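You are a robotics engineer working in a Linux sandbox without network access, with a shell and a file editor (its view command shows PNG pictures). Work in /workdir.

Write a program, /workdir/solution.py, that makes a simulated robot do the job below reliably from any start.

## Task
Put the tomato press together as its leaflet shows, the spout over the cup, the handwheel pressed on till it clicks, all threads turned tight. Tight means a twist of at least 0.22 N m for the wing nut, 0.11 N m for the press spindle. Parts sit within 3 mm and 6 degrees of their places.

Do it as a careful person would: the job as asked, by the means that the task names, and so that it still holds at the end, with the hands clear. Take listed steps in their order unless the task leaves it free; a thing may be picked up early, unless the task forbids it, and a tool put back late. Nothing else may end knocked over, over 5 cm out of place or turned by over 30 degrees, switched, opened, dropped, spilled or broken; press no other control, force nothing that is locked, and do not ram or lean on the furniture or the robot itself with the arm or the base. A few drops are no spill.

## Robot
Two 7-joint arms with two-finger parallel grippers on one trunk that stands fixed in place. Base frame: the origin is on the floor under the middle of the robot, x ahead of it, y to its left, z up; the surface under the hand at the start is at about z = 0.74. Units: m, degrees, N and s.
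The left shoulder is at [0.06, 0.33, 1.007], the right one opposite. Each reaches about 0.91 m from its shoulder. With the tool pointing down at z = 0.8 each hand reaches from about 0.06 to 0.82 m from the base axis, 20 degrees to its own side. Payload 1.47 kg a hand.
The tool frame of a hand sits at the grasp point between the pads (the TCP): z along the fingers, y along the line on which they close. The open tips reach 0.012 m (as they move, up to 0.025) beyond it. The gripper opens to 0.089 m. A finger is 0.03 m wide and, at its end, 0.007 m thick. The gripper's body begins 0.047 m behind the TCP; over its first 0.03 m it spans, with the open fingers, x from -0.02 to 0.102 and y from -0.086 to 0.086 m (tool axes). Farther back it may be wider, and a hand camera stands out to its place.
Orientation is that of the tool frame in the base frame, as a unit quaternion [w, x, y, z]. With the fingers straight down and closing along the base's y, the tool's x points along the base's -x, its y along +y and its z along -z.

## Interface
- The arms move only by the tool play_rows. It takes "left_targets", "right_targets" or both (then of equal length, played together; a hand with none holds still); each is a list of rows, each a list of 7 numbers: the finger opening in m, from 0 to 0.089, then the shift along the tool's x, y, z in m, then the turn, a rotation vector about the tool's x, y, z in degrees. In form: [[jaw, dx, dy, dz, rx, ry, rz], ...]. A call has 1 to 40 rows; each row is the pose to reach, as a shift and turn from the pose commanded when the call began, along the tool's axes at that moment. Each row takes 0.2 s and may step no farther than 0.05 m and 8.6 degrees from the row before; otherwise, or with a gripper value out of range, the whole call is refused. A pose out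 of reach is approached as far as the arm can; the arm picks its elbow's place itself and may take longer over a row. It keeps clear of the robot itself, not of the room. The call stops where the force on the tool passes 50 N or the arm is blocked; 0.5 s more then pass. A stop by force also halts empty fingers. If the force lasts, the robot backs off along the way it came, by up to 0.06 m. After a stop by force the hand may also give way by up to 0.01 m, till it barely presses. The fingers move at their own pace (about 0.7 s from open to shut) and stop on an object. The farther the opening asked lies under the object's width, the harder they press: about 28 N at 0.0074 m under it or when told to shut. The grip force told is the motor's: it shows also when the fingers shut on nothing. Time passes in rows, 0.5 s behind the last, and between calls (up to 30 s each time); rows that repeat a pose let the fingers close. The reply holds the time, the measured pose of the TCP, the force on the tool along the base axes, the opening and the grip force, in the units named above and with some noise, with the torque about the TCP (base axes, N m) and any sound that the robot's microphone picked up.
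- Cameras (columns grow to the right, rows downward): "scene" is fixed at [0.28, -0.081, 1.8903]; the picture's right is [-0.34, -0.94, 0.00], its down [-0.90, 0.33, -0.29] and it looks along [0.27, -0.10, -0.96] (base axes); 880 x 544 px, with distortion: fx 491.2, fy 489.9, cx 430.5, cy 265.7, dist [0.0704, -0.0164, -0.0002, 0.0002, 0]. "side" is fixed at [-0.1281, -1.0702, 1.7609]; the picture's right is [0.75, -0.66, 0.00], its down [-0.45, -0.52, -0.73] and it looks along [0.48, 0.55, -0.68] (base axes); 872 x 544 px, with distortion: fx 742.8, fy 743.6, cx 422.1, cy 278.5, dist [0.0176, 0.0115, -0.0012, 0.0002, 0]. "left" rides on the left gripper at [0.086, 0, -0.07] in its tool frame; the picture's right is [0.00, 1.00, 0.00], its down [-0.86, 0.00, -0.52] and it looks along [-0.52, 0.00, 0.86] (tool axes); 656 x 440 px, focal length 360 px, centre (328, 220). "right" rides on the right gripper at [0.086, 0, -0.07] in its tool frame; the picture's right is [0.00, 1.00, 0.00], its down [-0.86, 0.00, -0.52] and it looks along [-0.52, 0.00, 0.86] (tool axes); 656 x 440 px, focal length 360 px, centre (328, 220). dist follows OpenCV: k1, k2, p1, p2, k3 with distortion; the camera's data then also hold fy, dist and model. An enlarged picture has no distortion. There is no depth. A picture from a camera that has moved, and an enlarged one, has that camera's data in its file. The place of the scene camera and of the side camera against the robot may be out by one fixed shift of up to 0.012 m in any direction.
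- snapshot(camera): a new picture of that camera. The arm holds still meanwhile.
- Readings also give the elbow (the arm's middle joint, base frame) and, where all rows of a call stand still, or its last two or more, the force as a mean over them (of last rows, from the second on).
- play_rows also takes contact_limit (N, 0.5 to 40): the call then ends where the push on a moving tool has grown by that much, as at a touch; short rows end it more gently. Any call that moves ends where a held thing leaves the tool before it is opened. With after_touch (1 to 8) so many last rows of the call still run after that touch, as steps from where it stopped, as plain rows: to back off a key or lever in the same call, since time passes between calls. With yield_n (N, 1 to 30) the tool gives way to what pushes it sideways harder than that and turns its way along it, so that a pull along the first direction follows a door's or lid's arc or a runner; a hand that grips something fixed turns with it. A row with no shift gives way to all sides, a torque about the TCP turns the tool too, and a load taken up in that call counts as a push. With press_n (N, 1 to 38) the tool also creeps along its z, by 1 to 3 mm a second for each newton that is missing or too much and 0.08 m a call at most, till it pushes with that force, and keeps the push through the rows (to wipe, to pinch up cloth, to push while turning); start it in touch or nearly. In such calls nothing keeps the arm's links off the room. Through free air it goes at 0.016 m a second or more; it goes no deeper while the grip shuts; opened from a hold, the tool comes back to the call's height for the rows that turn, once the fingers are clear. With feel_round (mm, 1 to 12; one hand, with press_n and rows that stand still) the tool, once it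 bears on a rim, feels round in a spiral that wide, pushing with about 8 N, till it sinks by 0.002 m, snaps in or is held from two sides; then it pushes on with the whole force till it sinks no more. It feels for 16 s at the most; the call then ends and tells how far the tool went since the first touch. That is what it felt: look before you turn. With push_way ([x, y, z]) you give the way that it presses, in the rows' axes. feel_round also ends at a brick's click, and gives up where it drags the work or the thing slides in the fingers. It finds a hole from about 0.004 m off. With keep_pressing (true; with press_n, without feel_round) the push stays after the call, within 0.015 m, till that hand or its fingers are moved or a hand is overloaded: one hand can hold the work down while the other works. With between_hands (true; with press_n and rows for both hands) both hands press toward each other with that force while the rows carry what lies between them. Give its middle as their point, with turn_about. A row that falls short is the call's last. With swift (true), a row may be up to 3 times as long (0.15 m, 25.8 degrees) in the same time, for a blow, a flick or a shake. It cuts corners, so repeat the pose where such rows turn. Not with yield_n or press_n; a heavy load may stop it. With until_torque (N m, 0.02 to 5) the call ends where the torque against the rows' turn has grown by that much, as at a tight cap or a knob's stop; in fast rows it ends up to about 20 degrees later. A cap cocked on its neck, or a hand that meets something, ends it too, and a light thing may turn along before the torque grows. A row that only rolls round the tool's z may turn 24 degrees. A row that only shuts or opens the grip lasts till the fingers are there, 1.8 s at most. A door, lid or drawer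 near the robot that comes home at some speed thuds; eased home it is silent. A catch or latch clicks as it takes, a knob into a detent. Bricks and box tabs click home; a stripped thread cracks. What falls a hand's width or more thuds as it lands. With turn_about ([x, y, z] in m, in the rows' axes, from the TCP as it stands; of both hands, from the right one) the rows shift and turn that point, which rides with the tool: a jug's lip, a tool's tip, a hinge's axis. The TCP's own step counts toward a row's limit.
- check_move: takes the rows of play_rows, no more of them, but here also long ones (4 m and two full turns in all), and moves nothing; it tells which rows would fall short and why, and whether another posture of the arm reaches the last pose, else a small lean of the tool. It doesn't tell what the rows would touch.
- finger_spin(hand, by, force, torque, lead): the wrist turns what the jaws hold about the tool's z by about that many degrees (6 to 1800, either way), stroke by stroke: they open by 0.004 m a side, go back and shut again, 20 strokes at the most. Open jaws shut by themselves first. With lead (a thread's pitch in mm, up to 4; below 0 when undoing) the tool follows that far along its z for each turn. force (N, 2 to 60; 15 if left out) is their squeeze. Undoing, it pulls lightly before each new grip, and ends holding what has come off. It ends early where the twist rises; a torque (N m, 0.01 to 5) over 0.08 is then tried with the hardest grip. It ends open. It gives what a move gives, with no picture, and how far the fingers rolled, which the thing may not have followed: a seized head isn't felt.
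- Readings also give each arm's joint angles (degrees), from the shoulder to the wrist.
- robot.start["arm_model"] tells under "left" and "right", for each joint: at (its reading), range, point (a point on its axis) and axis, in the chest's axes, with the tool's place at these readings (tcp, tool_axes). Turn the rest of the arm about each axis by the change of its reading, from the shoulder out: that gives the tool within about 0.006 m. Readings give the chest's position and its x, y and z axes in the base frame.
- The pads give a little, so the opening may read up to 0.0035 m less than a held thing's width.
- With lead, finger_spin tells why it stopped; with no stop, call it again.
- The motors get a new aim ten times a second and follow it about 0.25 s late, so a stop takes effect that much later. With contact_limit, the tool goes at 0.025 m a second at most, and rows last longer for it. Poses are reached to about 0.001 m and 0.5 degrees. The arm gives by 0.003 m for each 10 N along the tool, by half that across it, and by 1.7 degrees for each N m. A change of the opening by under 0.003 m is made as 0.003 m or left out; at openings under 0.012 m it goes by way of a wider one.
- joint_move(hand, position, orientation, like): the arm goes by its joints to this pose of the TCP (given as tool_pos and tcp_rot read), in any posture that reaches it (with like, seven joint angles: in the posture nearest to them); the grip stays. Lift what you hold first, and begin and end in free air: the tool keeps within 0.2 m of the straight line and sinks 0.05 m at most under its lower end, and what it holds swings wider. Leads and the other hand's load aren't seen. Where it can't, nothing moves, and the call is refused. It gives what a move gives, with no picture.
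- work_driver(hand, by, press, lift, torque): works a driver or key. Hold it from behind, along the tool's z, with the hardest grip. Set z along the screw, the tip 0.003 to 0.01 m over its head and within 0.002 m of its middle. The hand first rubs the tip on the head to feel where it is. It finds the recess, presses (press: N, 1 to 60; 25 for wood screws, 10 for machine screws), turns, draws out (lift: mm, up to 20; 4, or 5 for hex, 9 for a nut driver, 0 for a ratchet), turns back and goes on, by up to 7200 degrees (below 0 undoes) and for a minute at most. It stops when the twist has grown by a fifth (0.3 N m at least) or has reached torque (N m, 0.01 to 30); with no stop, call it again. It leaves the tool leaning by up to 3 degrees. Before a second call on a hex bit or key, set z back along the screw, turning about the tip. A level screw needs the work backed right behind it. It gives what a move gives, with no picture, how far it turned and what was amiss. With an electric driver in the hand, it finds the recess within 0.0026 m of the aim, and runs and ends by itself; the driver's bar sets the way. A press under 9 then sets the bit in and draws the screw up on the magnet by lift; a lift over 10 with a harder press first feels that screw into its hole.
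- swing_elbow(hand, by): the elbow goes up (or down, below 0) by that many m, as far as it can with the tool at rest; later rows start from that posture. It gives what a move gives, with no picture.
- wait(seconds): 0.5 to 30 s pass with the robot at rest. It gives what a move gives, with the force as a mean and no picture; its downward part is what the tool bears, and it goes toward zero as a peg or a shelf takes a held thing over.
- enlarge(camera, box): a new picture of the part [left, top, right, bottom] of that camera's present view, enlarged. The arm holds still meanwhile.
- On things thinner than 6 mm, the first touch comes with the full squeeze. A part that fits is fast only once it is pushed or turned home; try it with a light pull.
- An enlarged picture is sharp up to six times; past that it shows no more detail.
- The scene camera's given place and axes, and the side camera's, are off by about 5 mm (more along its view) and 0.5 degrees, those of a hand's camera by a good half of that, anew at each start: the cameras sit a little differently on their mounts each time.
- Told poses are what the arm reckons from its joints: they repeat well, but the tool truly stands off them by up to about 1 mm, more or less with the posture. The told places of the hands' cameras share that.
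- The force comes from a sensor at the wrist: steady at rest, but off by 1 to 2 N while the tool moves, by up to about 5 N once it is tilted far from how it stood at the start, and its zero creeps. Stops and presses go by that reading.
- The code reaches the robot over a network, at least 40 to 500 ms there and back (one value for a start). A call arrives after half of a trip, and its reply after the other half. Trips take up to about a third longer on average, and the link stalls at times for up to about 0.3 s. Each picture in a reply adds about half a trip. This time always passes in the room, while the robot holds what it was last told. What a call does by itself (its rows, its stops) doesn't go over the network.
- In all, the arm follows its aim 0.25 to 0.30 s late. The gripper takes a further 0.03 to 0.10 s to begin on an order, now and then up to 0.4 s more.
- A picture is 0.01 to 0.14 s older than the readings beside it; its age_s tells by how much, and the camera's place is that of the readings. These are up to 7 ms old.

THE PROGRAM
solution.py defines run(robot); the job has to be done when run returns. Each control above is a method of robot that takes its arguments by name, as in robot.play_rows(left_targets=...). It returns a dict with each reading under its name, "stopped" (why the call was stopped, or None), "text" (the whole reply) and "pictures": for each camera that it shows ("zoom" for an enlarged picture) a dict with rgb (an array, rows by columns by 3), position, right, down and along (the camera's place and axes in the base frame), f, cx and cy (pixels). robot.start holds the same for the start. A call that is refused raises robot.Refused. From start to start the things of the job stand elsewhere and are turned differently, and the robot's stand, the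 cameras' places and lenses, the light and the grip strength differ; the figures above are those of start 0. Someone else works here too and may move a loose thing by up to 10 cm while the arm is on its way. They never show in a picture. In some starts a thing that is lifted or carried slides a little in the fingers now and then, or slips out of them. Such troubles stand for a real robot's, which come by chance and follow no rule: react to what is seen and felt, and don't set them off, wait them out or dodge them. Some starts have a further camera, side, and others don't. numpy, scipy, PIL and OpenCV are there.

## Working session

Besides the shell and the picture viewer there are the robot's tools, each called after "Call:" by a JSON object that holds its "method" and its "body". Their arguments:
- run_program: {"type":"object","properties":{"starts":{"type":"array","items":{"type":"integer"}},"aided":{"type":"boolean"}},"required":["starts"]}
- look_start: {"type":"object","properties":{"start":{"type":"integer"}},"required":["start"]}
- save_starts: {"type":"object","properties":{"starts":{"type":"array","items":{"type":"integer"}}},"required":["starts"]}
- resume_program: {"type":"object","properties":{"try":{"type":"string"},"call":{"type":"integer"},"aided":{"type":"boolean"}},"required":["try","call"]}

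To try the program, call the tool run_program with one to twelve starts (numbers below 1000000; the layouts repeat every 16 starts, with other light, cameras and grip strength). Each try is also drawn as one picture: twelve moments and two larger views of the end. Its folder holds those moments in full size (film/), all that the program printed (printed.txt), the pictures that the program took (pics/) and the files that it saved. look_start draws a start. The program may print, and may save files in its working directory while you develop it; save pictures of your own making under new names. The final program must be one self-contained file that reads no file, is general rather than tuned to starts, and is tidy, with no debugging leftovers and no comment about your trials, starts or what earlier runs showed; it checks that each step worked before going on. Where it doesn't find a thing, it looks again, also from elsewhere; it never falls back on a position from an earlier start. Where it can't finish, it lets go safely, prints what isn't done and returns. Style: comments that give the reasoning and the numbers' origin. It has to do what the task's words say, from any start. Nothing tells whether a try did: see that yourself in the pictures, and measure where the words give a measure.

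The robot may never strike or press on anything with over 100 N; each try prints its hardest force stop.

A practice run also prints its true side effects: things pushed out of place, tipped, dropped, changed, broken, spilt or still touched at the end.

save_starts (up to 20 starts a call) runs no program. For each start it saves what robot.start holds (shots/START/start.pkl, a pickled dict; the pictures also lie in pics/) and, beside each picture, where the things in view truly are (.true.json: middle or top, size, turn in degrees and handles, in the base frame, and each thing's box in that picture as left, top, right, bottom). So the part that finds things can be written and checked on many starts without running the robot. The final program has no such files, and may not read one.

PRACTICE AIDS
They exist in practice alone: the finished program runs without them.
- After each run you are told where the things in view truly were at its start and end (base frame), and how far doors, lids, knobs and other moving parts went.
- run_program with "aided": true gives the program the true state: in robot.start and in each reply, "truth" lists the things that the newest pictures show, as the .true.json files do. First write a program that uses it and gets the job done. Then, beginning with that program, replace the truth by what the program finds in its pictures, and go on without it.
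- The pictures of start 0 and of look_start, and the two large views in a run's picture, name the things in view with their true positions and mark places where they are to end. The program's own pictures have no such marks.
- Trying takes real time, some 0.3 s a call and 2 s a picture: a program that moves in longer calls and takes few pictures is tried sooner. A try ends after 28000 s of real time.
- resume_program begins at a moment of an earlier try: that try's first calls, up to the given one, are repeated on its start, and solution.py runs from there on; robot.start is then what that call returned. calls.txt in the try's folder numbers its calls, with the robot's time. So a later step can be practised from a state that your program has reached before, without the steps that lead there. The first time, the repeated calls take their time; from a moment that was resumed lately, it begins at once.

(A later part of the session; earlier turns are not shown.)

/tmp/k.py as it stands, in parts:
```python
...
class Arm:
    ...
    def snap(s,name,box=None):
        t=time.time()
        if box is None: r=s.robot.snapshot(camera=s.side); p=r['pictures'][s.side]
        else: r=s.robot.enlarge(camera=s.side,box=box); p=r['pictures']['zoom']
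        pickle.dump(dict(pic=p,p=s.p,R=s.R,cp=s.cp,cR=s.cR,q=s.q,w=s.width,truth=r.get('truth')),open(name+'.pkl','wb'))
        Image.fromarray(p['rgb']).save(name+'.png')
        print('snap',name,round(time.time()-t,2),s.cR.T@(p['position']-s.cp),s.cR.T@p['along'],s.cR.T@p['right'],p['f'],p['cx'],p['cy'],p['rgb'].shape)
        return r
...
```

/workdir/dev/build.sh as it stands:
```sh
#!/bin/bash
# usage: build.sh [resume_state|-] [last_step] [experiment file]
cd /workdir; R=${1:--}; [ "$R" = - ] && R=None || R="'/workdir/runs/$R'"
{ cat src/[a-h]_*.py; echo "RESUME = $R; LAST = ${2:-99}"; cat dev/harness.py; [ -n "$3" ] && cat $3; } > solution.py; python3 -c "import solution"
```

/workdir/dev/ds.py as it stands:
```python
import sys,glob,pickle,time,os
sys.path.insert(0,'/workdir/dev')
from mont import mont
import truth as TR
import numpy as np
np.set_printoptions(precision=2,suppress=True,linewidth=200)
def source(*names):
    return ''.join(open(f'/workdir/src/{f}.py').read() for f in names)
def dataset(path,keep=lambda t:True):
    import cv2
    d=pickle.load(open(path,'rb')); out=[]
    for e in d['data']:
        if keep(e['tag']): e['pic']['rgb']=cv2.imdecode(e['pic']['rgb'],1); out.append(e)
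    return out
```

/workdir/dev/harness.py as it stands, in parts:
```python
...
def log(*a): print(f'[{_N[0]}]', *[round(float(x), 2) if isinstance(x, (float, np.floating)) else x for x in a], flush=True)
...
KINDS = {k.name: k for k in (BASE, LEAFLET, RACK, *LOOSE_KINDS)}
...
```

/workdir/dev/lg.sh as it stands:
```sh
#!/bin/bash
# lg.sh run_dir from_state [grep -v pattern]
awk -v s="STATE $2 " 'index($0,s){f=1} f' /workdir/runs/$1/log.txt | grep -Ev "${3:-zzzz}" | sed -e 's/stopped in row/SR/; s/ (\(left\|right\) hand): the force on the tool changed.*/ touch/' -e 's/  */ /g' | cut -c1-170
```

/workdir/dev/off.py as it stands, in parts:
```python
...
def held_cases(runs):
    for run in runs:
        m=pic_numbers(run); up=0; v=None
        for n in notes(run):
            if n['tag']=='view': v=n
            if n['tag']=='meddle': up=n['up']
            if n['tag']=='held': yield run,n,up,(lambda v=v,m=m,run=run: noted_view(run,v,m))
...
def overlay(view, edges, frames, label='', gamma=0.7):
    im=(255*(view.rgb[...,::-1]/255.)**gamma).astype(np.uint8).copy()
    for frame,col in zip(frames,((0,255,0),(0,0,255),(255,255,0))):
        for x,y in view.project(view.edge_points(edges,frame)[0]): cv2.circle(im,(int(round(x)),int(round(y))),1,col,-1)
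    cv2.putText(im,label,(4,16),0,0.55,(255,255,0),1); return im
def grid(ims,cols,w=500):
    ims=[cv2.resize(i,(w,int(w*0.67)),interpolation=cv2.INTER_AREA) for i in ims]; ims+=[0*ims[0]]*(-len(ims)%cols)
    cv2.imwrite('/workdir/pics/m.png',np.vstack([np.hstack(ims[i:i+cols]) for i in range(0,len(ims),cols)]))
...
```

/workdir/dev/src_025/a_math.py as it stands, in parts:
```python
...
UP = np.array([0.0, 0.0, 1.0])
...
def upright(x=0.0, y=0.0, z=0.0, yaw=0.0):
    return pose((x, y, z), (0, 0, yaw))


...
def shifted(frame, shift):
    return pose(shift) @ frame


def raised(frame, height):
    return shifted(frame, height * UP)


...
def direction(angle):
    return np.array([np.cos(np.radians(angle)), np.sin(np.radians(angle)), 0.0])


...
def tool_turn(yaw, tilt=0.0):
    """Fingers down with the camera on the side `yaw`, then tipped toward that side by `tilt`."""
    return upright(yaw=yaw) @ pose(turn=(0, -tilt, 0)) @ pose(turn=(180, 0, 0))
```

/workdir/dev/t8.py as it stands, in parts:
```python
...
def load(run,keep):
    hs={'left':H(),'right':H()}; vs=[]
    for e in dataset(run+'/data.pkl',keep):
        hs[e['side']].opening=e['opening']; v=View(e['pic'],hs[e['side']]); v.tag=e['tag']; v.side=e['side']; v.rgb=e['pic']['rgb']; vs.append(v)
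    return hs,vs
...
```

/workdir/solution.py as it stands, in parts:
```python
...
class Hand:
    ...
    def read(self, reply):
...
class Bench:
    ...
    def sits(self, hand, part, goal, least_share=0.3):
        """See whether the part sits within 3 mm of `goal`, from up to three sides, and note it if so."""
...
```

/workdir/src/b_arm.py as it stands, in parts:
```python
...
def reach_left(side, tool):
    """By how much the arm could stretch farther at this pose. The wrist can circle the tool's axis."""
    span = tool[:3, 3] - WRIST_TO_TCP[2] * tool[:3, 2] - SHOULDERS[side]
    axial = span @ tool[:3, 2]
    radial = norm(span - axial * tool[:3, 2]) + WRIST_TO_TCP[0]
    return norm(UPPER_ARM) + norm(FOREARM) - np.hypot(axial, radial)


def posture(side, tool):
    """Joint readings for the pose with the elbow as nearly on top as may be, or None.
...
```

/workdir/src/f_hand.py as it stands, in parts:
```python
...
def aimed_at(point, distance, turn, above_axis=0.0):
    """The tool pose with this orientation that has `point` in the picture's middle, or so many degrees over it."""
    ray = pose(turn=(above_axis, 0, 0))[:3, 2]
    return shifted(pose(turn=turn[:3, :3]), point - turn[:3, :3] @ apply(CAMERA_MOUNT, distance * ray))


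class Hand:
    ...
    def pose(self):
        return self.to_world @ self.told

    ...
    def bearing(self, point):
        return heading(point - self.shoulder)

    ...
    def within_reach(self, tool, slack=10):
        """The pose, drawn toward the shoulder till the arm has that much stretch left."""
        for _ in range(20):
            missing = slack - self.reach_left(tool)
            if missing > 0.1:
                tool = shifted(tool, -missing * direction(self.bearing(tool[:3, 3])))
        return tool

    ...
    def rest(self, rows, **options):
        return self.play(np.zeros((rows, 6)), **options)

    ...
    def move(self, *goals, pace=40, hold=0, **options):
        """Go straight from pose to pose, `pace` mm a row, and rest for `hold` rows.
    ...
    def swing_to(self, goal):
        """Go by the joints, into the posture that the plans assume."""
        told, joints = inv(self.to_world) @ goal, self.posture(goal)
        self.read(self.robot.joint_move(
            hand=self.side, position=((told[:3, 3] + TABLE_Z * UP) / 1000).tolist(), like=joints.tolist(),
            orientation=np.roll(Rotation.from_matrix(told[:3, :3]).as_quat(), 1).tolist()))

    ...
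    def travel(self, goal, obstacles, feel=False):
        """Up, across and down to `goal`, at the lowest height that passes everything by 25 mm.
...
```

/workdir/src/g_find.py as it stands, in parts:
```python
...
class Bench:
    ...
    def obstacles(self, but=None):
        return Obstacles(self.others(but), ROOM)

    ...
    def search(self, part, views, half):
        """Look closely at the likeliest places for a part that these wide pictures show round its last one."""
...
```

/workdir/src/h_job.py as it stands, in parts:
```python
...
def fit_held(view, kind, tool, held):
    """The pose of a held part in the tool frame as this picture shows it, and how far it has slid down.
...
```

```bash
cd /workdir/dev; cat > q.py <<'EOF'
from off import *
fix=pickle.load(open('fix24.pkl','rb')); ims=[]
for run,n,up,view in held_cases(['024_start52','024_start54']):
    if (run[-2:],n['kind']) in (('52','basket'),('54','handwheel')):
        v=view(); v.hand.mount_error=fix[run,v.hand.side][1]
        k=KINDS[n['kind']]; held,slide=fit_held(v,k,n['pose'],n['held']); print(run,up,slide)
        ims.append(overlay(v,k.all_edges,[n['pose']@held,n['pose']@n['held']],run))
grid(ims,2,700)
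EOF
python3 q.py
```

```text
[0]      start 0 share 0.24 slide -0.4 x [-0.  -0.  -0.  -0.4 -0.1 -0.3]
[0]      start 4 share 0.24 slide 3.7 x [ 0.   0.1 -0.  -0.3 -0.   0.4]
[0]      start 8 share 0.27 slide 8.9 x [-0.  -0.1  0.   0.9 -0.6 -0.1]
[0]      start 12 share 0.31 slide 12.7 x [ 0.  -0.1  0.   0.7 -0.5 -0.6]
[0]      start 16 share 0.59 slide 17.1 x [-0.1 -0.1  0.   1.1  0.2 -0.2]
[0]      start 20 share 0.75 slide 18.8 x [-0.3 -0.  -0.  -1.2 -0.1  0.1]
024_start52 0 18.809913654960873
[0]      start 0 share 0.42 slide 4.1 x [-0.1 -0.   0.1  4.1  0.  -0.6]
[0]      start 4 share 0.78 slide 7.7 x [ 0.2 -0.   0.3  3.7  0.  -0.1]
[0]      start 8 share 0.82 slide 8.1 x [ 0.3 -0.   0.3  0.1  0.  -0.2]
[0]      start 12 share 0.81 slide 8.5 x [ 0.4 -0.   0.2 -3.5  0.  -0.2]
[0]      start 16 share 0.51 slide 11.9 x [ 0.1 -0.1 -0.2 -4.1 -0.   2.7]
[0]      start 20 share 0.24 slide 18.8 x [ 0.1 -0.   0.1 -1.2  0.   2.9]
024_start54 4.2058316639456645 8.132823697641419
```

View /workdir/pics/m.png

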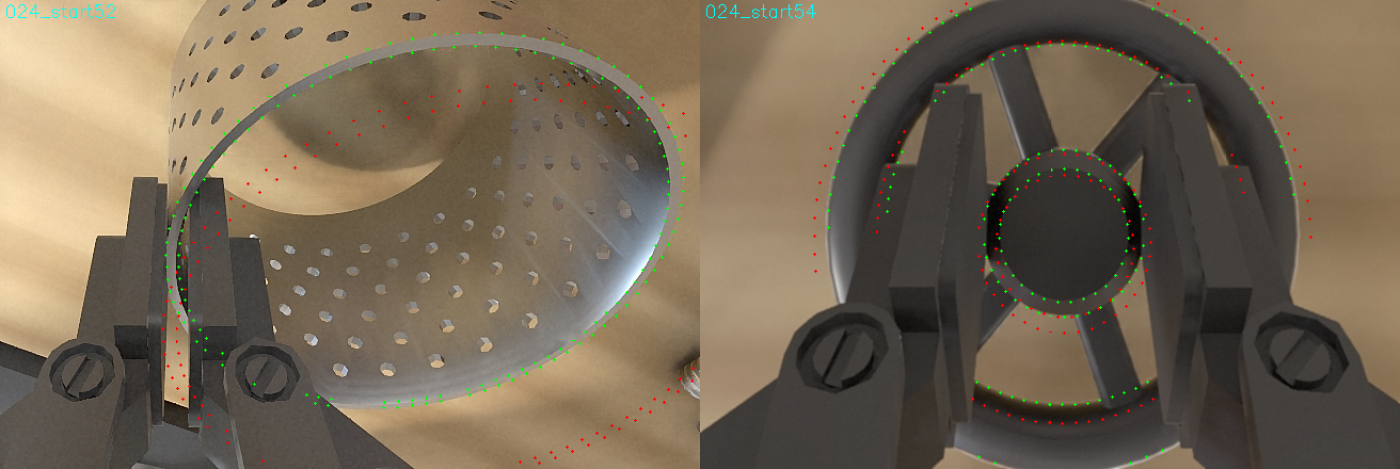

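```bash
cd /workdir; cat > src/0_head.py <<'EOF'
"""Put the tomato press together as its leaflet shows, with two arms and their hand cameras.

The base of the press is fixed, so it is found first and serves as the frame for everything else,
and as the target on which each hand's camera is calibrated. An overview then finds the loose parts.
Each step measures its part from close by, plans a hand and a grip, checks the part in the fingers,
lowers it by feel and looks whether it sits. Threads are tightened by the measured torque and the
handwheel is pressed till it is heard to snap. After any trouble the hands are freed, the part is
looked for again and the step is repeated.
"""
EOF
cat > dev/final.sh <<'EOF'
#!/bin/bash
# builds the final, self-contained solution.py
cd /workdir; cat src/0_head.py src/[a-h]_*.py | grep -v '#DBG' | cat -s > /tmp/final_raw.py
python3 - <<'PY'
import re
s=open('/tmp/final_raw.py').read()
# two blank lines before top-level definitions and banners
s=re.sub(r'\n\n+(?=(def |class |@|# -{20}.*\n# [A-Z]))', '\n\n\n', s)
s=re.sub(r'(\n    [^\n]*\n)\n(?=[A-Z#])', r'\1\n\n', s) if False else s
open('/workdir/solution.py','w').write(s.rstrip()+'\n')
PY
python3 -c "import solution"; python3 -m pyflakes solution.py 2>/dev/null; wc -l solution.py
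EOF
chmod +x dev/final.sh; dev/final.sh; grep -n 'log(\|shot(\|note(\|save(\|meddle' solution.py; grep 'STATE [69] ' runs/025_start66/log.txt runs/025_start76/log.txt; dev/build.sh 025_start66/state_9.pkl 11
```

```text
1770 solution.py
245:        logs = np.log(cv2.GaussianBlur(self.rgb.astype(np.float32), (0, 0), 0.7) + 12)
1080:            return View(self.robot.snapshot(camera=self.side)['pictures'][self.side], self)
runs/025_start66/log.txt:[283] STATE 6 call 283 t 88/561 cpu 40 real 538 MB 313
runs/025_start66/log.txt:[375] STATE 9 call 375 t 88/748 cpu 43 real 697 MB 313
runs/025_start76/log.txt:[279] STATE 6 call 279 t 471/156 cpu 40 real 489 MB 308
```

Call:
{"method": "resume_program", "body": {"try": "025_start66", "call": 375}}

```text
start 66: the program ran to its end; ended at 1126 s after 205 calls; force stops 0; side effects: none; picture: runs/027_start66/film.png
truly, at the start (base frame, m): juice cup middle [0.384, -0.234, 0.77], turned -32.0 degrees; seed sieve middle [0.456, 0.059, 0.75], turned -142.0 degrees; juice pan middle [0.609, 0.04, 0.751], turned -86.0 degrees; drain tray middle [0.477, 0.261, 0.749], turned 94.0 degrees; press basket middle [0.526, -0.433, 0.776], turned -90.0 degrees; pressing plate middle [0.643, -0.435, 0.781], turned -89.0 degrees; thrust pad middle [0.407, -0.506, 0.749], turned 10.0 degrees; spacer tube middle [0.608, -0.558, 0.814], turned -80.0 degrees; washer middle [0.539, -0.57, 0.772], turned -80.0 degrees; spacer tube middle [0.665, -0.548, 0.814], turned -80.0 degrees; washer middle [0.549, -0.623, 0.772], turned -80.0 degrees; crossbeam middle [0.745, -0.281, 0.748], turned -94.0 degrees; wing nut middle [0.769, -0.457, 0.751], turned 72.0 degrees; wing nut middle [0.416, -0.597, 0.751], turned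 177.0 degrees; press spindle middle [0.362, -0.334, 0.753], turned 104.0 degrees; handwheel middle [0.905, -0.503, 0.754], turned 139.0 degrees
truly, at the end (base frame, m): juice cup middle [0.515, -0.235, 0.782], turned -32.0 degrees; seed sieve middle [0.514, -0.235, 0.806], turned 143.0 degrees; juice pan middle [0.609, -0.236, 0.831], turned -90.0 degrees; drain tray middle [0.62, -0.235, 0.833], turned 109.0 degrees; press basket middle [0.621, -0.235, 0.864], turned -60.0 degrees; pressing plate middle [0.621, -0.235, 0.869], turned -59.0 degrees; thrust pad middle [0.621, -0.235, 0.913], turned 10.0 degrees; spacer tube middle [0.62, -0.329, 0.876], turned -50.0 degrees; washer middle [0.62, -0.141, 0.945], turned -58.0 degrees; spacer tube middle [0.62, -0.141, 0.876], turned -52.0 degrees; washer middle [0.548, -0.623, 0.772], turned -84.0 degrees; crossbeam middle [0.62, -0.235, 0.936], turned -90.0 degrees; wing nut middle [0.769, -0.457, 0.751], turned 72.0 degrees; wing nut middle [0.416, -0.597, 0.751], turned 177.0 degrees; press spindle middle [0.362, -0.334, 0.753], turned 104.0 degrees; handwheel middle [0.905, -0.503, 0.754], turned 139.0 degrees
```

```bash
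cd /workdir; dev/lg.sh 027_start66 9 'travel' | head -120
```

```text
[375] STATE 9 call 375 t 748/748 cpu 1 real 664 MB 85
[384] crossbeam score 0.96 at [125. -46. 16.] lean 0
[384] crossbeam score 0.47 at [131. 48. 16.] lean 0
[384] crossbeam score 0.46 at [121. -82. 16.] lean 0
[384] crossbeam score 0.43 at [127. -10. 16.] lean 0
[384] seen crossbeam share 0.79 moved by [-0.1 -0.2 -0.9] lean 1.4 foot [ 105.8 -109.4 -1.5]
[384] plan crossbeam right cost 3.6 tilt 30/30 at [-0. -0. 31.] goal [ 0. 0. 188.] lean 0
[389] low look share 0.99 shift [-0.1 0.1 0. ]
[390] elbow 25 -> 25.31 [-169.5 -57.1 153. 65.3 56.6 71.8 -116.1] [ -14.63 54.72 16.49 68.01 19.58 59.04 -102. ]
[397] gripped 32.0 (want 32) miss [-0.1 0. -0.2] force [-0.4 0.4 0.9]
[400] start 0 share 0.83 slide -0.2 x [ 0. -0.1 0. -0.2 0. 0.3]
[400] start 4 share 0.79 slide 1.7 x [ 0. 0.1 -0.1 -2.3 0. 0.4]
[400] start 8 share 0.50 slide 6.0 x [ 0.1 -0. -0. -2. -0. 4.1]
[400] start 12 share 0.22 slide 12.4 x [-0. -0. 0. 0.4 0. -0.9]
[400] start 16 share 0.19 slide 15.2 x [ 0. 0. -0. -0.8 -0. 0.8]
[400] start 20 share 0.09 slide 20.4 x [-0. 0. 0. 0.4 -0. -1.1]
[400] held slide -0.2 width 32.0 F [ 0.4 0.3 -4.6]
[403] start 0 share 0.90 slide 0.6 x [-0. 0.1 0. 0.6 -0. 0.4]
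[403] start 4 share 0.79 slide 2.1 x [ 0. 0.2 -0.1 -1.9 -0. 0.7]
[403] start 8 share 0.49 slide 6.1 x [ 0.1 0.2 -0. -1.9 -0. 3.4]
[403] start 12 share 0.17 slide 12.4 x [-0. -0. 0. 0.4 0. -0.7]
[403] start 16 share 0.21 slide 15.1 x [-0. -0.1 -0. -0.9 0. 0.9]
[403] start 20 share 0.11 slide 20.3 x [-0. -0. 0. 0.3 0. -0.8]
[403] held slide 0.6 width 32.0 F [ 0.6 0.4 -4.6]
[408] down -> [-0. -0.3 -1. ] entry 25.7 F [-0.6 -0.4 1.9] SR 6 touch
[414] mounted crossbeam share 0.66 off [0.3 0.7 0. ] yaw 0.1
[414] STATE 10 call 414 t 748/829 cpu 3 real 756 MB 127
[423] seen washer share 0.94 moved by [-0.2 -0.4 0. ] lean 0.0 foot [ -80.4 -335.4 30.8]
[423] plan washer right cost 1.7 tilt 0/0 at [ 0. 0. 22.] goal [ 0. 94. 210.] lean 0
[427] low look share 0.94 shift [-0. -0.1 0. ]
[435] gripped 24.0 (want 25) miss [-0.1 0. 0.2] force [ 0.3 0.8 -0.2]
[438] start 0 share 0.87 slide -0.5 x [-0. 0.1 -0. -0.5 -0. 0.3]
[438] start 4 share 0.80 slide 0.3 x [-0.1 0. -0.1 -3.7 -0. -1.5]
[438] start 8 share 0.29 slide 8.1 x [ 0. -0. 0. 0.1 -0. 0.1]
[438] start 12 share 0.24 slide 11.2 x [-0. -0. -0. -0.8 -0. -0.1]
[438] start 16 share 0.12 slide 15.8 x [-0. -0. -0. -0.2 0. -0. ]
[438] start 20 share 0.20 slide 20.2 x [ 0. -0. 0. 0.2 0. 0.1]
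[438] held slide -0.5 width 24.0 F [ 0.4 0.5 -0.4]
[442] start 0 share 0.82 slide -0.2 x [ 0. 0.1 -0. -0.2 -0. -1. ]
[442] start 4 share 0.79 slide 0.3 x [-0.1 0. -0.1 -3.7 0. -1.2]
[442] start 8 share 0.27 slide 8.1 x [ 0. -0. 0. 0.1 -0. 0.2]
[442] start 12 share 0.26 slide 12.1 x [-0. 0. 0. 0.1 0. 0.1]
[442] start 16 share 0.17 slide 15.3 x [-0. -0. -0. -0.7 0. 0.1]
[442] start 20 share 0.11 slide 20.2 x [ 0. -0. 0. 0.2 0. 0.1]
[442] held slide -0.2 width 24.0 F [0.8 0.2 0. ]
[446] down -> [-0.2 0.2 4.7] entry 9.7 F [-0.2 -0.2 0.1] None
[451] mounted washer share 0.99 off [-0.3 -0.2 0. ] yaw 0.0
[451] STATE 11 call 451 t 748/900 cpu 6 real 837 MB 139
[460] seen washer share 0.95 moved by [-0.2 -0.3 0. ] lean 0.0 foot [ -71.1 -388.5 30.8]
[460] plan washer right cost 1.7 tilt 0/0 at [ 0. 0. 22.] goal [ 0. -94. 210.] lean 0
[464] low look share 0.94 shift [ 0.2 -0.2 0. ]
[467] TROUBLE the right arm stays 16 mm off its aim
[467] STATE t467 call 467 t 748/930 cpu 9 real 862 MB 139
Trouble: the right arm stays 16 mm off its aim.
[483] seen washer share 0.95 moved by [-0.2 0. 0. ] lean 0.0 foot [ -71.1 -388.6 30.8]
[483] plan washer right cost 1.7 tilt 0/0 at [ 0. 0. 22.] goal [ 0. -94. 210.] lean 0
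[487] low look share 0.95 shift [ 0.2 -0. 0. ]
[490] TROUBLE the right arm stays 18 mm off its aim
[490] STATE t490 call 490 t 941/968 cpu 12 real 893 MB 142
Trouble: the right arm stays 18 mm off its aim.
[506] seen washer share 0.94 moved by [-0.1 -0. 0. ] lean 0.0 foot [ -71. -388.7 30.8]
[506] plan washer right cost 1.7 tilt 0/0 at [ 0. 0. 22.] goal [ 0. -94. 210.] lean 0
[510] low look share 0.94 shift [-0. 0. 0.]
[513] TROUBLE the right arm stays 3 mm off its aim
[513] STATE t513 call 513 t 979/1006 cpu 14 real 925 MB 142
Trouble: the right arm stays 3 mm off its aim.
[529] seen washer share 0.95 moved by [0. 0.2 0. ] lean 0.0 foot [ -71. -388.4 30.8]
[529] plan washer right cost 1.7 tilt 0/0 at [ 0. 0. 22.] goal [ 0. -94. 210.] lean 0
[533] low look share 0.93 shift [ 0.1 -0.3 0. ]
[541] gripped 24.0 (want 25) miss [ 0.4 0. -0.2] force [ 0.7 0.8 -0.4]
[544] start 0 share 0.87 slide -0.4 x [-0. 0. -0. -0.4 0. -0.1]
[544] start 4 share 0.85 slide 0.5 x [-0.1 0. -0.1 -3.5 -0. -1.3]
[544] start 8 share 0.25 slide 8.4 x [ 0. -0. 0. 0.4 -0. 0.2]
[544] start 12 share 0.26 slide 11.5 x [-0. 0. -0. -0.5 -0. -0.1]
[544] start 16 share 0.07 slide 15.5 x [-0. -0. -0. -0.5 -0. 0. ]
[544] start 20 share 0.13 slide 20.4 x [ 0. 0. 0. 0.4 -0. 0.2]
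[544] held slide -0.4 width 24.0 F [ 0.5 0.5 -0.5]
[547] start 0 share 0.87 slide -0.4 x [-0. 0. -0. -0.4 0. -0. ]
[547] start 4 share 0.83 slide 0.5 x [-0.1 0. -0.1 -3.5 -0. -1.4]
[547] start 8 share 0.25 slide 8.4 x [ 0. -0. 0. 0.4 0. 0.1]
[547] start 12 share 0.23 slide 11.2 x [-0. 0. -0. -0.8 -0. -0.2]
[547] start 16 share 0.09 slide 15.7 x [-0. -0. -0. -0.3 0. -0.1]
[547] start 20 share 0.15 slide 20.4 x [ 0. -0. 0. 0.4 0. 0.2]
[547] held slide -0.4 width 24.0 F [ 0.6 0.6 -0.4]
[551] TROUBLE the right arm stays 51 mm off its aim
[551] STATE t551 call 551 t 1017/1074 cpu 18 real 1003 MB 142
Trouble: the right arm stays 51 mm off its aim.
[558] start 0 share 0.89 slide -0.4 x [-0. 0. -0. -0.4 0. -0.1]
[558] start 4 share 0.83 slide 0.5 x [-0.1 0. -0.1 -3.5 -0. -1.2]
[558] start 8 share 0.24 slide 8.5 x [ 0. 0. 0. 0.5 -0. 0.1]
[558] start 12 share 0.23 slide 11.7 x [-0. 0. -0. -0.3 -0. -0.1]
[558] start 16 share 0.03 slide 15.9 x [-0. -0. -0. -0.1 0. -0. ]
[558] start 20 share 0.10 slide 20.7 x [ 0. 0. 0. 0.7 -0. 0.3]
[558] held slide -0.4 width 24.0 F [ 0.7 0.7 -0.5]
[561] set down at 3.0
[573] seen washer share 0.91 moved by [-0.3 0.5 0. ] lean 0.0 foot [ -71.3 -387.9 30.8]
[573] plan washer right cost 1.7 tilt 0/0 at [ 0. 0. 22.] goal [ 0. -94. 210.] lean 0
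[577] low look share 0.93 shift [-0. -0. 0.]
[580] TROUBLE the right arm stays 17 mm off its aim
[580] STATE t580 call 580 t 1100/1126 cpu 20 real 1088 MB 142
Trouble: the right arm stays 17 mm off its aim.
[580] EXC 5 tries have failed
[580] STATE end call 580 t 1100/1126 cpu 20 real 1088 MB 142
[580] END real 1087.74 cpu 20.29
```

```bash
cd /workdir; grep -E 'travel|elbow|TROUBLE' runs/027_start66/log.txt | cut -c1-200 | sed -n 1,70p; sed -n 460,470p runs/027_start66/calls.txt; ls runs/027_start66 runs/027_start66/film | head -80
```

```text
[376]   travel right [ 106. -116.  204.] top 268 lack 0 miss [-0.5 -0.1 -0.1] slack 87 elbow 414/488 armroom 178 q7 -41
[379]   travel right [ 19. -54. 262.] top 262 lack 0 miss [-0.3 -0.2  0.2] slack 261 elbow 424/560 armroom 228 q7 -53
[382]   travel right [ 96.  21. 204.] top 262 lack 0 miss [-0.3  0.7 -0.3] slack 87 elbow 351/488 armroom 146 q7 -22
[387]   travel right [124. -46.  65.] top 203 lack 0 miss [ 0.2 -0.5 -0.4] slack 50 elbow 352/395 armroom 48 q7 -120
[390]   elbow 25 -> 25.31 [-169.5  -57.1  153.    65.3   56.6   71.8 -116.1] [ -14.63   54.72   16.49   68.01   19.58   59.04 -102.  ]
[401]   travel right [ -0.  -0. 270.] top 270 lack 0 miss [-0.  -0.8 -0.6] slack 119 elbow 517/531 armroom 224 q7 -112
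[412]   travel right [-41.  -7. 391.] top 391 lack 0 miss [-0.3  0.7  0.5] slack 153 elbow 559/564 armroom 380 q7 10
[415]   travel right [-129. -342.  112.] top 391 lack 0 miss [-0.3  1.  -1.9] slack 274 elbow 500/548 armroom 246 q7 5
[418]   travel right [-145. -303.   92.] top 110 lack 0 miss [-0.3 -0.8  0.1] slack 399 elbow 547/549 armroom 178 q7 -15
[421]   travel right [-104. -291.  112.] top 112 lack 0 miss [0.2 0.6 0. ] slack 274 elbow 494/548 armroom 143 q7 -9
[425]   travel right [ -80. -335.   87.] top 112 lack 0 miss [-0.  -0.4  0.1] slack 184 elbow 491/517 armroom 195 q7 -38
[440]   travel right [ -0.  94. 260.] top 285 lack 0 miss [-0.9  0.7 -0.6] slack 81 elbow 502/515 armroom 247 q7 -10
[449]   travel right [-45.  79. 286.] top 286 lack 0 miss [-0.1 -0.1 -0.5] slack 201 elbow 561/561 armroom 283 q7 2
[452]   travel right [-120. -392.  112.] top 286 lack 0 miss [ 1.6 -0.3 -0.1] slack 242 elbow 512/538 armroom 252 q7 -6
[455]   travel right [-133. -351.   92.] top 112 lack 0 miss [-0.4  0.1 -0.3] slack 366 elbow 541/542 armroom 182 q7 -14
[458]   travel right [ -91. -343.  112.] top 112 lack 0 miss [0.6 0.  0.3] slack 242 elbow 437/537 armroom 77 q7 -125
[462]   travel right [ -71. -388.   87.] top 112 lack 0 miss [-3.3  5.6 24. ] slack 151 elbow 316/501 armroom 211 q7 -176
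[467] TROUBLE the right arm stays 16 mm off its aim
[474]   travel left [-369.  795.  360.] top 395 lack 0 miss [0.  0.3 0.2] slack 243 elbow 536/537 armroom 460 q7 7
[475]   travel right [-120. -392.  112.] top 123 lack 0 miss [-0.9 -0.2 -0.1] slack 242 elbow 325/538 armroom 273 q7 -142
[478]   travel right [-133. -352.   92.] top 112 lack 0 miss [ 0.4  0.5 -0.2] slack 366 elbow 397/541 armroom 178 q7 -86
[481]   travel right [ -91. -343.  112.] top 112 lack 0 miss [ 0.  -0.3  0.2] slack 242 elbow 391/537 armroom 79 q7 -120
[485]   travel right [ -71. -389.   87.] top 112 lack 0 miss [-3.4  7.3 23.5] slack 150 elbow 316/500 armroom 206 q7 -175
[490] TROUBLE the right arm stays 18 mm off its aim
[497]   travel left [-369.  795.  360.] top 395 lack 0 miss [-0.1 -0.9  0. ] slack 243 elbow 535/537 armroom 460 q7 8
[498]   travel right [-120. -392.  112.] top 124 lack 0 miss [-0.1  0.8 -0.6] slack 242 elbow 326/538 armroom 273 q7 -142
[501]   travel right [-133. -352.   92.] top 111 lack 0 miss [0.  0.2 0.1] slack 366 elbow 394/541 armroom 179 q7 -88
[504]   travel right [ -91. -343.  112.] top 112 lack 0 miss [-0.2 -0.1 -0.3] slack 242 elbow 390/537 armroom 77 q7 -120
[508]   travel right [ -71. -389.   87.] top 111 lack 0 miss [-2.2  2.8 24. ] slack 150 elbow 316/500 armroom 211 q7 -176
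[513] TROUBLE the right arm stays 3 mm off its aim
[520]   travel left [-369.  795.  360.] top 395 lack 0 miss [0.  0.1 0.4] slack 243 elbow 536/537 armroom 460 q7 8
[521]   travel right [-121. -392.  112.] top 117 lack 0 miss [-0.  -0.   0.5] slack 242 elbow 319/538 armroom 268 q7 -142
[524]   travel right [-133. -352.   92.] top 112 lack 0 miss [ 0.3  0.6 -0.6] slack 366 elbow 374/541 armroom 179 q7 -90
[527]   travel right [ -91. -343.  112.] top 112 lack 0 miss [-0.2 -0.2  0.5] slack 242 elbow 391/537 armroom 79 q7 -120
[531]   travel right [ -71. -388.   87.] top 112 lack 0 miss [-0.4  0.7 -0.6] slack 151 elbow 303/500 armroom 203 q7 -176
[545]   travel right [  0. -94. 261.] top 286 lack 0 miss [ -73.3 -293.4 -164.3] slack 108 elbow 303/533 armroom 204 q7 -175
[551] TROUBLE the right arm stays 51 mm off its aim
[556]   travel right [ -71. -389.   88.] top 216 lack 0 miss [ 52.4 214.2 127.7] slack 150 elbow 364/500 armroom 202 q7 -174
[564]   travel left [-369.  795.  360.] top 395 lack 0 miss [-0.3  0.5 -0.4] slack 243 elbow 536/537 armroom 459 q7 8
[565]   travel right [-121. -392.  112.] top 112 lack 0 miss [ 48.4   5.2 -21.6] slack 242 elbow 299/538 armroom 202 q7 -176
[568]   travel right [-133. -351.   92.] top 92 lack 0 miss [ 0.2  0.2 -0.3] slack 366 elbow 346/542 armroom 181 q7 -94
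[571]   travel right [ -91. -343.  112.] top 112 lack 0 miss [-0.2 -0.5  0.2] slack 242 elbow 391/537 armroom 79 q7 -120
[575]   travel right [ -71. -388.   87.] top 112 lack 0 miss [-3.4  6.1 23.9] slack 151 elbow 316/501 armroom 208 q7 -176
[580] TROUBLE the right arm stays 17 mm off its aim
460 918.0 s enlarge
461 922.2 s play_rows
462 925.2 s play_rows
463 926.5 s play_rows
464 927.0 s enlarge
465 928.3 s play_rows
466 929.4 s play_rows
467 930.5 s play_rows
468 931.9 s play_rows
469 933.2 s play_rows
470 935.1 s play_rows
runs/027_start66:
calls.txt
film
film.png
log.txt
notes.pkl
pics
printed.txt
s0384_crossbeam_look.jpg
s0389_crossbeam_low.jpg
s0400_crossbeam_held.jpg
s0403_crossbeam_held.jpg
s0414_crossbeam_done.jpg
s0423_washer_look.jpg
s0427_washer_low.jpg
s0438_washer_held.jpg
s0442_washer_held.jpg
s0451_washer_done.jpg
s0460_washer_look.jpg
s0464_washer_low.jpg
s0483_washer_look.jpg
s0487_washer_low.jpg
s0506_washer_look.jpg
s0510_washer_low.jpg
s0529_washer_look.jpg
s0533_washer_low.jpg
s0544_washer_held.jpg
s0547_washer_held.jpg
s0558_washer_held.jpg
s0573_washer_look.jpg
s0577_washer_low.jpg
solution.py
state_10.pkl
state_11.pkl
state_9.pkl
state_end.pkl
state_t467.pkl
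state_t490.pkl
state_t513.pkl
state_t551.pkl
state_t580.pkl

runs/027_start66/film:
00_0s.png
01_41s.png
02_79s.png
03_118s.png
04_188s.png
05_264s.png
06_374s.png
07_514s.png
08_704s.png
09_827s.png
10_967s.png
11_1126s.png
```

```bash
cd /workdir; grep -hE '  elbow ' runs/025_*/log.txt runs/024_*/log.txt | cut -c1-200 | head -40; python3 - <<'EOF'
import re,glob
for f in sorted(glob.glob('runs/025_*/log.txt')):
    o=[]
    for l in open(f):
        m=re.search(r'\[(\d+)\]\s+travel (\w+).*slack (-?\d+) elbow (\d+)/(\d+) armroom (-?\d+) q7 (-?\d+)',l)
        if m and int(m[5])-int(m[4])>60: o.append(f'{m[1]}{m[2][0]}:{int(m[5])-int(m[4])}')
    print(f[5:16],' '.join(o))
EOF
```

```text
[412]   elbow 28 -> 19.77 [ 13.1  58.4   9.2  55.9  -8.3  66.3 -72.5] [ 17.78  58.14   0.22  55.85   0.02  66.12 -76.  ]
[504]   elbow 26 -> 25.58 [-5.  70.  -2.8 51.3  6.2 19.  -3.9] [-6.95 70.01  0.88 51.25 -0.74 18.95  0.  ]
[383]   elbow 17 -> 23.87 [-170.2  -54.4  164.8   64.2   25.2   63.6  -97.2] [ -3.4   53.45   7.29  65.1    4.79  60.65 -88.  ]
[453]   elbow 28 -> 23.2 [-11.4  55.8  20.8  63.8  -7.9  61.7 -81.8] [ -3.05  54.13   6.46  63.84   5.55  61.6  -88.  ]
[523]   elbow 23 -> 22.75 [-13.8  55.9  24.7  64.9 -11.9  61.4 -80. ] [ -3.23  53.49   6.63  65.03   5.2   60.82 -88.  ]
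[593]   elbow 22 -> 22.6 [ -7.1  54.2  13.4  64.9  -0.9  60.7 -85.1] [ -3.02  53.59   6.56  64.91   5.35  60.74 -88.  ]
[663]   elbow 24 -> 24.39 [ -4.7  54.2   9.3  64.    2.8  61.5 -86.9] [ -3.27  54.01   6.91  64.07   4.97  61.52 -88.  ]
[432]   elbow 17 -> 14.74 [-10.7  47.3  15.1  76.9 -24.9  58.3  99.1] [ 3.37 46.2  -5.17 77.7  -7.56 55.49 90.  ]
[881]   elbow 12 -> 12.36 [ -8.5  69.1   9.2  50.6  14.9  23.9 -34.9] [-10.42  69.3   12.89  50.99   8.87  23.39 -32.  ]
[424]   elbow 31 -> 31.16 [  7.4  66.2  16.9  45.5  -9.4  57.8 -73.8] [ 12.08  65.19   5.68  45.86   2.48  57.34 -78.  ]
[899]   elbow 20 -> 25.24 [ 21.6  69.5 -14.9  52.2  29.8  20.5 -18.1] [11.99 68.1   2.68 53.69 -1.16 18.01 -2.  ]
[389]   elbow 28 -> 20.77 [ 10.6  64.    1.2  44.8  -1.5  71.2 103.4] [ 12.09  64.16  -2.44  44.47   2.05  71.37 102.  ]
[442]   elbow 6 -> 5.47 [-161.4  -78.2  150.    41.6   83.8   31.   -68.5] [ -2.64  75.67  23.43  48.13  13.13  14.03 -46.  ]
[353]   elbow 34 -> 34.93 [ 167.6  -58.8 -149.7   60.6  -27.8   67.4  -70.4] [  3.35  54.87   1.2   61.44  -1.06  64.03 -82.  ]
[501]   elbow 24 -> 51.51 [ -2.8  77.  -21.8  39.2  26.6  26.8  -5. ] [-9.81 75.09 -3.7  40.41 -0.42 24.79  6.  ]
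[363]   elbow 25 -> 36.35 [-155.4  -65.1  153.5   47.1    5.9   78.7  112. ] [ 17.12  63.12  -8.59  46.76 -10.41  79.13 118.  ]
[530]   elbow 8 -> 27.32 [-14.8  76.2  23.6  39.7   8.9  37.1 -51.6] [-12.92  75.36  18.33  39.82  15.71  37.37 -54.  ]
[504]   elbow 14 -> 14.27 [-165.6  -70.5  167.2   49.5    8.6   21.2    7.6] [10.49 69.86 -5.25 49.74 -4.24 20.88 14.  ]
[345]   elbow 35 -> 23.14 [ -2.8  71.9  31.1  42.4  -0.2  60.2 -75.4] [  1.85  70.05  18.35  42.03  13.63  60.97 -80.  ]
025_start64 96r:83 100r:74 126r:76 130r:74 160r:66 207r:65 383r:79
025_start66 96r:90 100r:83 114r:61 125r:64 129r:69 143r:91 152r:68 159r:80 215r:63 253r:63 257r:63 332r:71 343r:151 346r:113 350r:121 362r:79 373r:137 395r:67 440r:92 450r:61 491l:139 561l:106 631l:101
025_start68 220r:86 224r:95 251r:83 255r:99 281r:63 285r:63
025_start69 96r:80 213r:81 415r:85
025_start70 184r:74 799r:63 908r:91
025_start72 96r:88 100r:82 160r:66
025_start73 128r:78
025_start74 156r:74
025_start76 342r:78 346r:88 388r:104 401r:99 405r:109 447r:119 461r:110 465r:122 507r:135 520r:123 524r:140 562r:153
025_start77 96r:78 377r:96
```

```bash
cd /workdir; grep -E 'travel' runs/025_start66/log.txt | cut -c1-200 | grep right | head -70
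```

```text
[53]   travel right [ 49.  10. 328.] top 359 lack 0 miss [ 0.3 -0.1  0.3] slack 46 elbow 506/506 armroom 315 q7 3
[56]   travel right [-86. -98. 307.] top 328 lack 0 miss [-1.1  0.2  0.3] slack 263 elbow 562/562 armroom 322 q7 60
[59]   travel right [ -62. -139.  289.] top 307 lack 0 miss [0.4 0.3 0.4] slack 263 elbow 564/564 armroom 305 q7 -12
[62]   travel right [-131.  -16.  311.] top 311 lack 0 miss [-0.4 -0.7 -0.6] slack 402 elbow 534/536 armroom 357 q7 -19
[66]   travel right [-99. 122. 289.] top 310 lack 0 miss [-0.3  0.3 -0. ] slack 263 elbow 546/564 armroom 323 q7 -6
[69]   travel right [-111.   76.  307.] top 307 lack 0 miss [-0.5  0.4 -0.1] slack 263 elbow 559/562 armroom 334 q7 -73
[72]   travel right [-228. -120.  346.] top 346 lack 0 miss [ 0.6 -0.4  0.1] slack 361 elbow 472/479 armroom 445 q7 -24
[78]   travel right [  72. -120.  346.] top 346 lack 0 miss [-0.3  0.8  0.8] slack 142 elbow 550/551 armroom 281 q7 2
[84]   travel right [  72. -380.  346.] top 346 lack 0 miss [ 0.7 -0.6 -0. ] slack 77 elbow 513/518 armroom 326 q7 -27
[90]   travel right [-228. -380.  346.] top 346 lack 0 miss [-0.2  1.7 -1.3] slack 265 elbow 553/552 armroom 473 q7 -70
[96]   travel right [-252.   -4.  151.] top 344 lack 0 miss [ 0.2 -0.9  0.3] slack 371 elbow 467/557 armroom 275 q7 -38
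[100]   travel right [-236.    1.   91.] top 152 lack 0 miss [-0.2  0.9  0.1] slack 377 elbow 482/565 armroom 232 q7 -39
[114]   travel right [-106.    0.   97.] top 206 lack 0 miss [ 0.2 -0.7 -0.2] slack 253 elbow 486/547 armroom 141 q7 -37
[122]   travel right [-153.  -10.  152.] top 152 lack 0 miss [-0.1  0.5  0.1] slack 373 elbow 505/564 armroom 248 q7 -43
[125]   travel right [-177.  281.  112.] top 165 lack 0 miss [-0.3 -0.3 -0.8] slack 179 elbow 459/523 armroom 246 q7 -32
[129]   travel right [-165.  293.   66.] top 111 lack 0 miss [ 0.4 -0.  -0.6] slack 168 elbow 433/502 armroom 225 q7 -33
[143]   travel right [-107.    0.  126.] top 181 lack 0 miss [ 0.1 -0.3 -0.7] slack 247 elbow 461/552 armroom 163 q7 4
[152]   travel right [-153.  -10.  157.] top 157 lack 0 miss [ 0.  -0.5 -0.2] slack 372 elbow 495/563 armroom 251 q7 -45
[155]   travel right [ 21. 273. 204.] top 254 lack 0 miss [-0.2  0.3  0.8] slack 10 elbow 377/405 armroom 216 q7 12
[159]   travel right [-90. 268.  62.] top 205 lack 0 miss [-0.9 -0.8  0.7] slack 129 elbow 397/477 armroom 166 q7 1
[173]   travel right [-91.  -0. 266.] top 291 lack 0 miss [-2.  -0.3  0.3] slack 177 elbow 512/560 armroom 280 q7 -15
[183]   travel right [-42.  -7. 270.] top 270 lack 0 miss [ 0.4  0.1 -0.3] slack 224 elbow 521/563 armroom 273 q7 -30
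[187]   travel right [-159.  486.  109.] top 270 lack 0 miss [-0.5 -0.4 -0.5] slack 12 elbow 339/369 armroom 202 q7 10
[191]   travel right [-117.  449.   66.] top 109 lack 0 miss [ 0.2  0.  -0.3] slack 21 elbow 331/370 armroom 186 q7 2
[206]   travel right [ 38. -38. 144.] top 282 lack 0 miss [-0.6 -1.3 -0.2] slack 109 elbow 442/496 armroom 142 q7 -65
[215]   travel right [-47.  -8. 182.] top 207 lack 0 miss [-0.  -0.1 -0.1] slack 265 elbow 496/559 armroom 200 q7 -39
[218]   travel right [-111. -198.  163.] top 232 lack 0 miss [ 0.5  0.4 -0.3] slack 239 elbow 509/557 armroom 198 q7 -42
[222]   travel right [ -94. -149.  103.] top 163 lack 0 miss [-0.6 -0.5  0.4] slack 247 elbow 492/547 armroom 126 q7 -39
[237]   travel right [-24.  43. 194.] top 318 lack 0 miss [0.3 0.5 0.6] slack 141 elbow 482/531 armroom 187 q7 -41
[250]   travel right [-47.  -8. 240.] top 240 lack 0 miss [ 0.1 -0.1  0. ] slack 243 elbow 515/563 armroom 249 q7 -33
[253]   travel right [   8. -196.  138.] top 265 lack 0 miss [1.2 0.1 0.4] slack 134 elbow 447/510 armroom 139 q7 -24
[257]   travel right [  24. -201.  122.] top 139 lack 0 miss [-0.   0.7 -0.5] slack 122 elbow 433/496 armroom 121 q7 -24
[271]   travel right [  1.   0. 271.] top 346 lack 0 miss [ 0.5 -0.5  1.1] slack 96 elbow 491/528 armroom 271 q7 -27
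[281]   travel right [-47.  -8. 211.] top 236 lack 0 miss [-0.7 -0.1 -0.7] slack 255 elbow 528/561 armroom 224 q7 -30
[284]   travel right [-227. -263.  103.] top 211 lack 0 miss [ 0.8  0.1 -0.6] slack 341 elbow 541/564 armroom 262 q7 -21
[288]   travel right [-213. -271.   65.] top 103 lack 0 miss [-0.2 -0.3  0.2] slack 333 elbow 544/558 armroom 227 q7 -19
[303]   travel right [ -0.   0. 226.] top 276 lack 0 miss [ 0.3 -0.2 -0.3] slack 116 elbow 480/527 armroom 227 q7 16
[310]   travel right [-47.  -8. 256.] top 256 lack 0 miss [-0.1  0.8  0.1] slack 236 elbow 541/563 armroom 264 q7 -23
[313]   travel right [  28. -309.  217.] top 256 lack 0 miss [ 0.6 -0.1 -0.9] slack 66 elbow 448/488 armroom 252 q7 -26
[317]   travel right [  45. -314.  161.] top 216 lack 0 miss [ 0.5  0.3 -0. ] slack 65 elbow 425/467 armroom 209 q7 -26
[332]   travel right [ -0.  94. 343.] top 343 lack 0 miss [-0.   0.6  0.1] slack 41 elbow 438/509 armroom 331 q7 -23
[343]   travel right [-45.  79. 268.] top 268 lack 0 miss [-0.6  0.5  0.1] slack 210 elbow 410/561 armroom 267 q7 -44
[346]   travel right [ -26. -315.  217.] top 268 lack 0 miss [ 0.9 -0.3  0.9] slack 111 elbow 408/521 armroom 241 q7 -26
[350]   travel right [ -12. -323.  161.] top 218 lack 0 miss [-0.1  0.2 -0.2] slack 112 elbow 383/504 armroom 196 q7 -27
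[362]   travel right [  0. -94. 343.] top 343 lack 0 miss [-0.5  0.1  0.1] slack 67 elbow 452/531 armroom 331 q7 -29
[373]   travel right [-48. -94. 268.] top 268 lack 0 miss [-0.5  0.2  0.2] slack 237 elbow 427/564 armroom 267 q7 -44
[376]   travel right [124. -52. 217.] top 268 lack 0 miss [-0.3  0.2 -0.6] slack 14 elbow 382/418 armroom 193 q7 -101
[380]   travel right [124. -49.  63.] top 216 lack 0 miss [ 0.2 -0.1  0.2] slack 42 elbow 341/398 armroom 50 q7 -111
[395]   travel right [-370. -326.  360.] top 360 lack 0 miss [-0.5 -1.8  0.6] slack 243 elbow 470/537 armroom 527 q7 38
[422]   travel right [-228. -120.  346.] top 361 lack 0 miss [ 0.  -0.1  0.7] slack 361 elbow 422/479 armroom 445 q7 32
[428]   travel right [  72. -120.  346.] top 346 lack 0 miss [-0.1 -0.1  0.7] slack 142 elbow 525/551 armroom 285 q7 21
[434]   travel right [  72. -380.  346.] top 346 lack 0 miss [ 0.2  0.4 -0. ] slack 77 elbow 472/518 armroom 322 q7 -7
[440]   travel right [-228. -380.  346.] top 346 lack 0 miss [-0.4 -0.2  0.6] slack 265 elbow 460/552 armroom 473 q7 -15
[446]   travel right [124. -52. 217.] top 346 lack 0 miss [0.1 0.8 1.1] slack 14 elbow 381/418 armroom 201 q7 -69
[450]   travel right [124. -49.  63.] top 218 lack 0 miss [ 0.9  0.1 -0.4] slack 42 elbow 337/398 armroom 56 q7 -65
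[465]   travel right [-370. -326.  360.] top 360 lack 0 miss [ 0.8 -0.7  0.6] slack 243 elbow 539/537 armroom 527 q7 -1
[492]   travel right [-228. -120.  346.] top 361 lack 0 miss [ 0.2 -0.1  1.1] slack 361 elbow 475/479 armroom 445 q7 -20
[498]   travel right [  72. -120.  346.] top 347 lack 0 miss [-0.1  1.4  1.1] slack 142 elbow 550/551 armroom 281 q7 0
[504]   travel right [  72. -380.  346.] top 347 lack 0 miss [1.4 0.1 0.8] slack 77 elbow 515/518 armroom 327 q7 -29
[510]   travel right [-228. -380.  346.] top 346 lack 0 miss [-0.4 -0.2 -0.5] slack 265 elbow 555/552 armroom 475 q7 -67
[516]   travel right [124. -52. 217.] top 345 lack 0 miss [ 2.  -0.3  2.5] slack 14 elbow 409/417 armroom 203 q7 -78
[520]   travel right [124. -49.  63.] top 220 lack 0 miss [-0.3 -0.4  0.1] slack 42 elbow 386/398 armroom 52 q7 -77
[535]   travel right [-370. -326.  360.] top 360 lack 0 miss [ 0.3 -1.3  0.2] slack 243 elbow 539/537 armroom 522 q7 -3
[562]   travel right [-228. -120.  346.] top 360 lack 0 miss [-1.1  0.4 -1.1] slack 361 elbow 470/479 armroom 445 q7 -24
[568]   travel right [  72. -120.  346.] top 346 lack 0 miss [ 0.5 -0.1 -0. ] slack 142 elbow 550/551 armroom 280 q7 1
[574]   travel right [  72. -380.  346.] top 346 lack 0 miss [-0.5 -0.3  1. ] slack 77 elbow 515/518 armroom 328 q7 -27
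[580]   travel right [-228. -380.  346.] top 346 lack 0 miss [-0.7  0.4 -0.3] slack 265 elbow 554/552 armroom 475 q7 -69
[586]   travel right [124. -52. 217.] top 345 lack 0 miss [-0.2  0.7  1.3] slack 14 elbow 407/418 armroom 202 q7 -77
[590]   travel right [124. -49.  63.] top 218 lack 0 miss [ 0.7 -0.2 -0.3] slack 42 elbow 381/398 armroom 52 q7 -75
[605]   travel right [-370. -326.  360.] top 360 lack 0 miss [ 0.5 -0.7 -0.5] slack 243 elbow 538/537 armroom 535 q7 4
```

```bash
cd /workdir
cat > dev/x8.py <<'EOF'
def experiment(job, robot, st):
    hand = job.hands[1]; rng = np.random.default_rng(1)
    def show(tag): log(tag, hand.joints.round(), 'ideal', None if hand.posture(hand.pose) is None else hand.posture(hand.pose).round(), 'at', hand.pose[:3, 3].round(), 'slack', round(hand.reach_left(hand.pose)), 't', hand.reply['t'])
    def reset():
        b = hand.bearing(hand.pose[:3, 3])
        hand.move(hand.within_reach(raised(hand.pose, max(0, 360 - hand.pose[2, 3])))); show('  up')
        hub = shifted(tool_turn(b), hand.shoulder * (1, 1, 0) + 330 * direction(b) + 360 * UP)
        try: hand.swing_to(hub); log(hand.reply['text'][:200])
        except robot.Refused as e: log('REFUSED', e)
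        show('  reset')
    hand.rest(1); show('start'); hand.jaws = 60
    reset()
    for k in range(14):
        aim = np.array([rng.uniform(-260, -60), rng.uniform(-380, 250), 20])
        for roll, tilt in ((20, 15), (0, 40), (-20, 15)):
            turn = upright(yaw=hand.bearing(aim)) @ pose(turn=(roll, 0, 0)) @ tool_turn(0, tilt)
            try: hand.travel(raised(aimed_at(aim, 175, turn, 8), 90), job.obstacles())
            except Trouble as e: log('TROUBLE', e)
            show(f'{k}')
        hand.travel(hand.within_reach(shifted(tool_turn(hand.bearing(np.zeros(3)) + rng.uniform(-100, 100), 20), (0, 0, 280))), job.obstacles()); show(' press')
        if abs(hand.joints[2]) > 100: reset()
EOF
dev/build.sh 027_start66/state_t467.pkl 99 dev/x8.py
```

```text
(no output)
```

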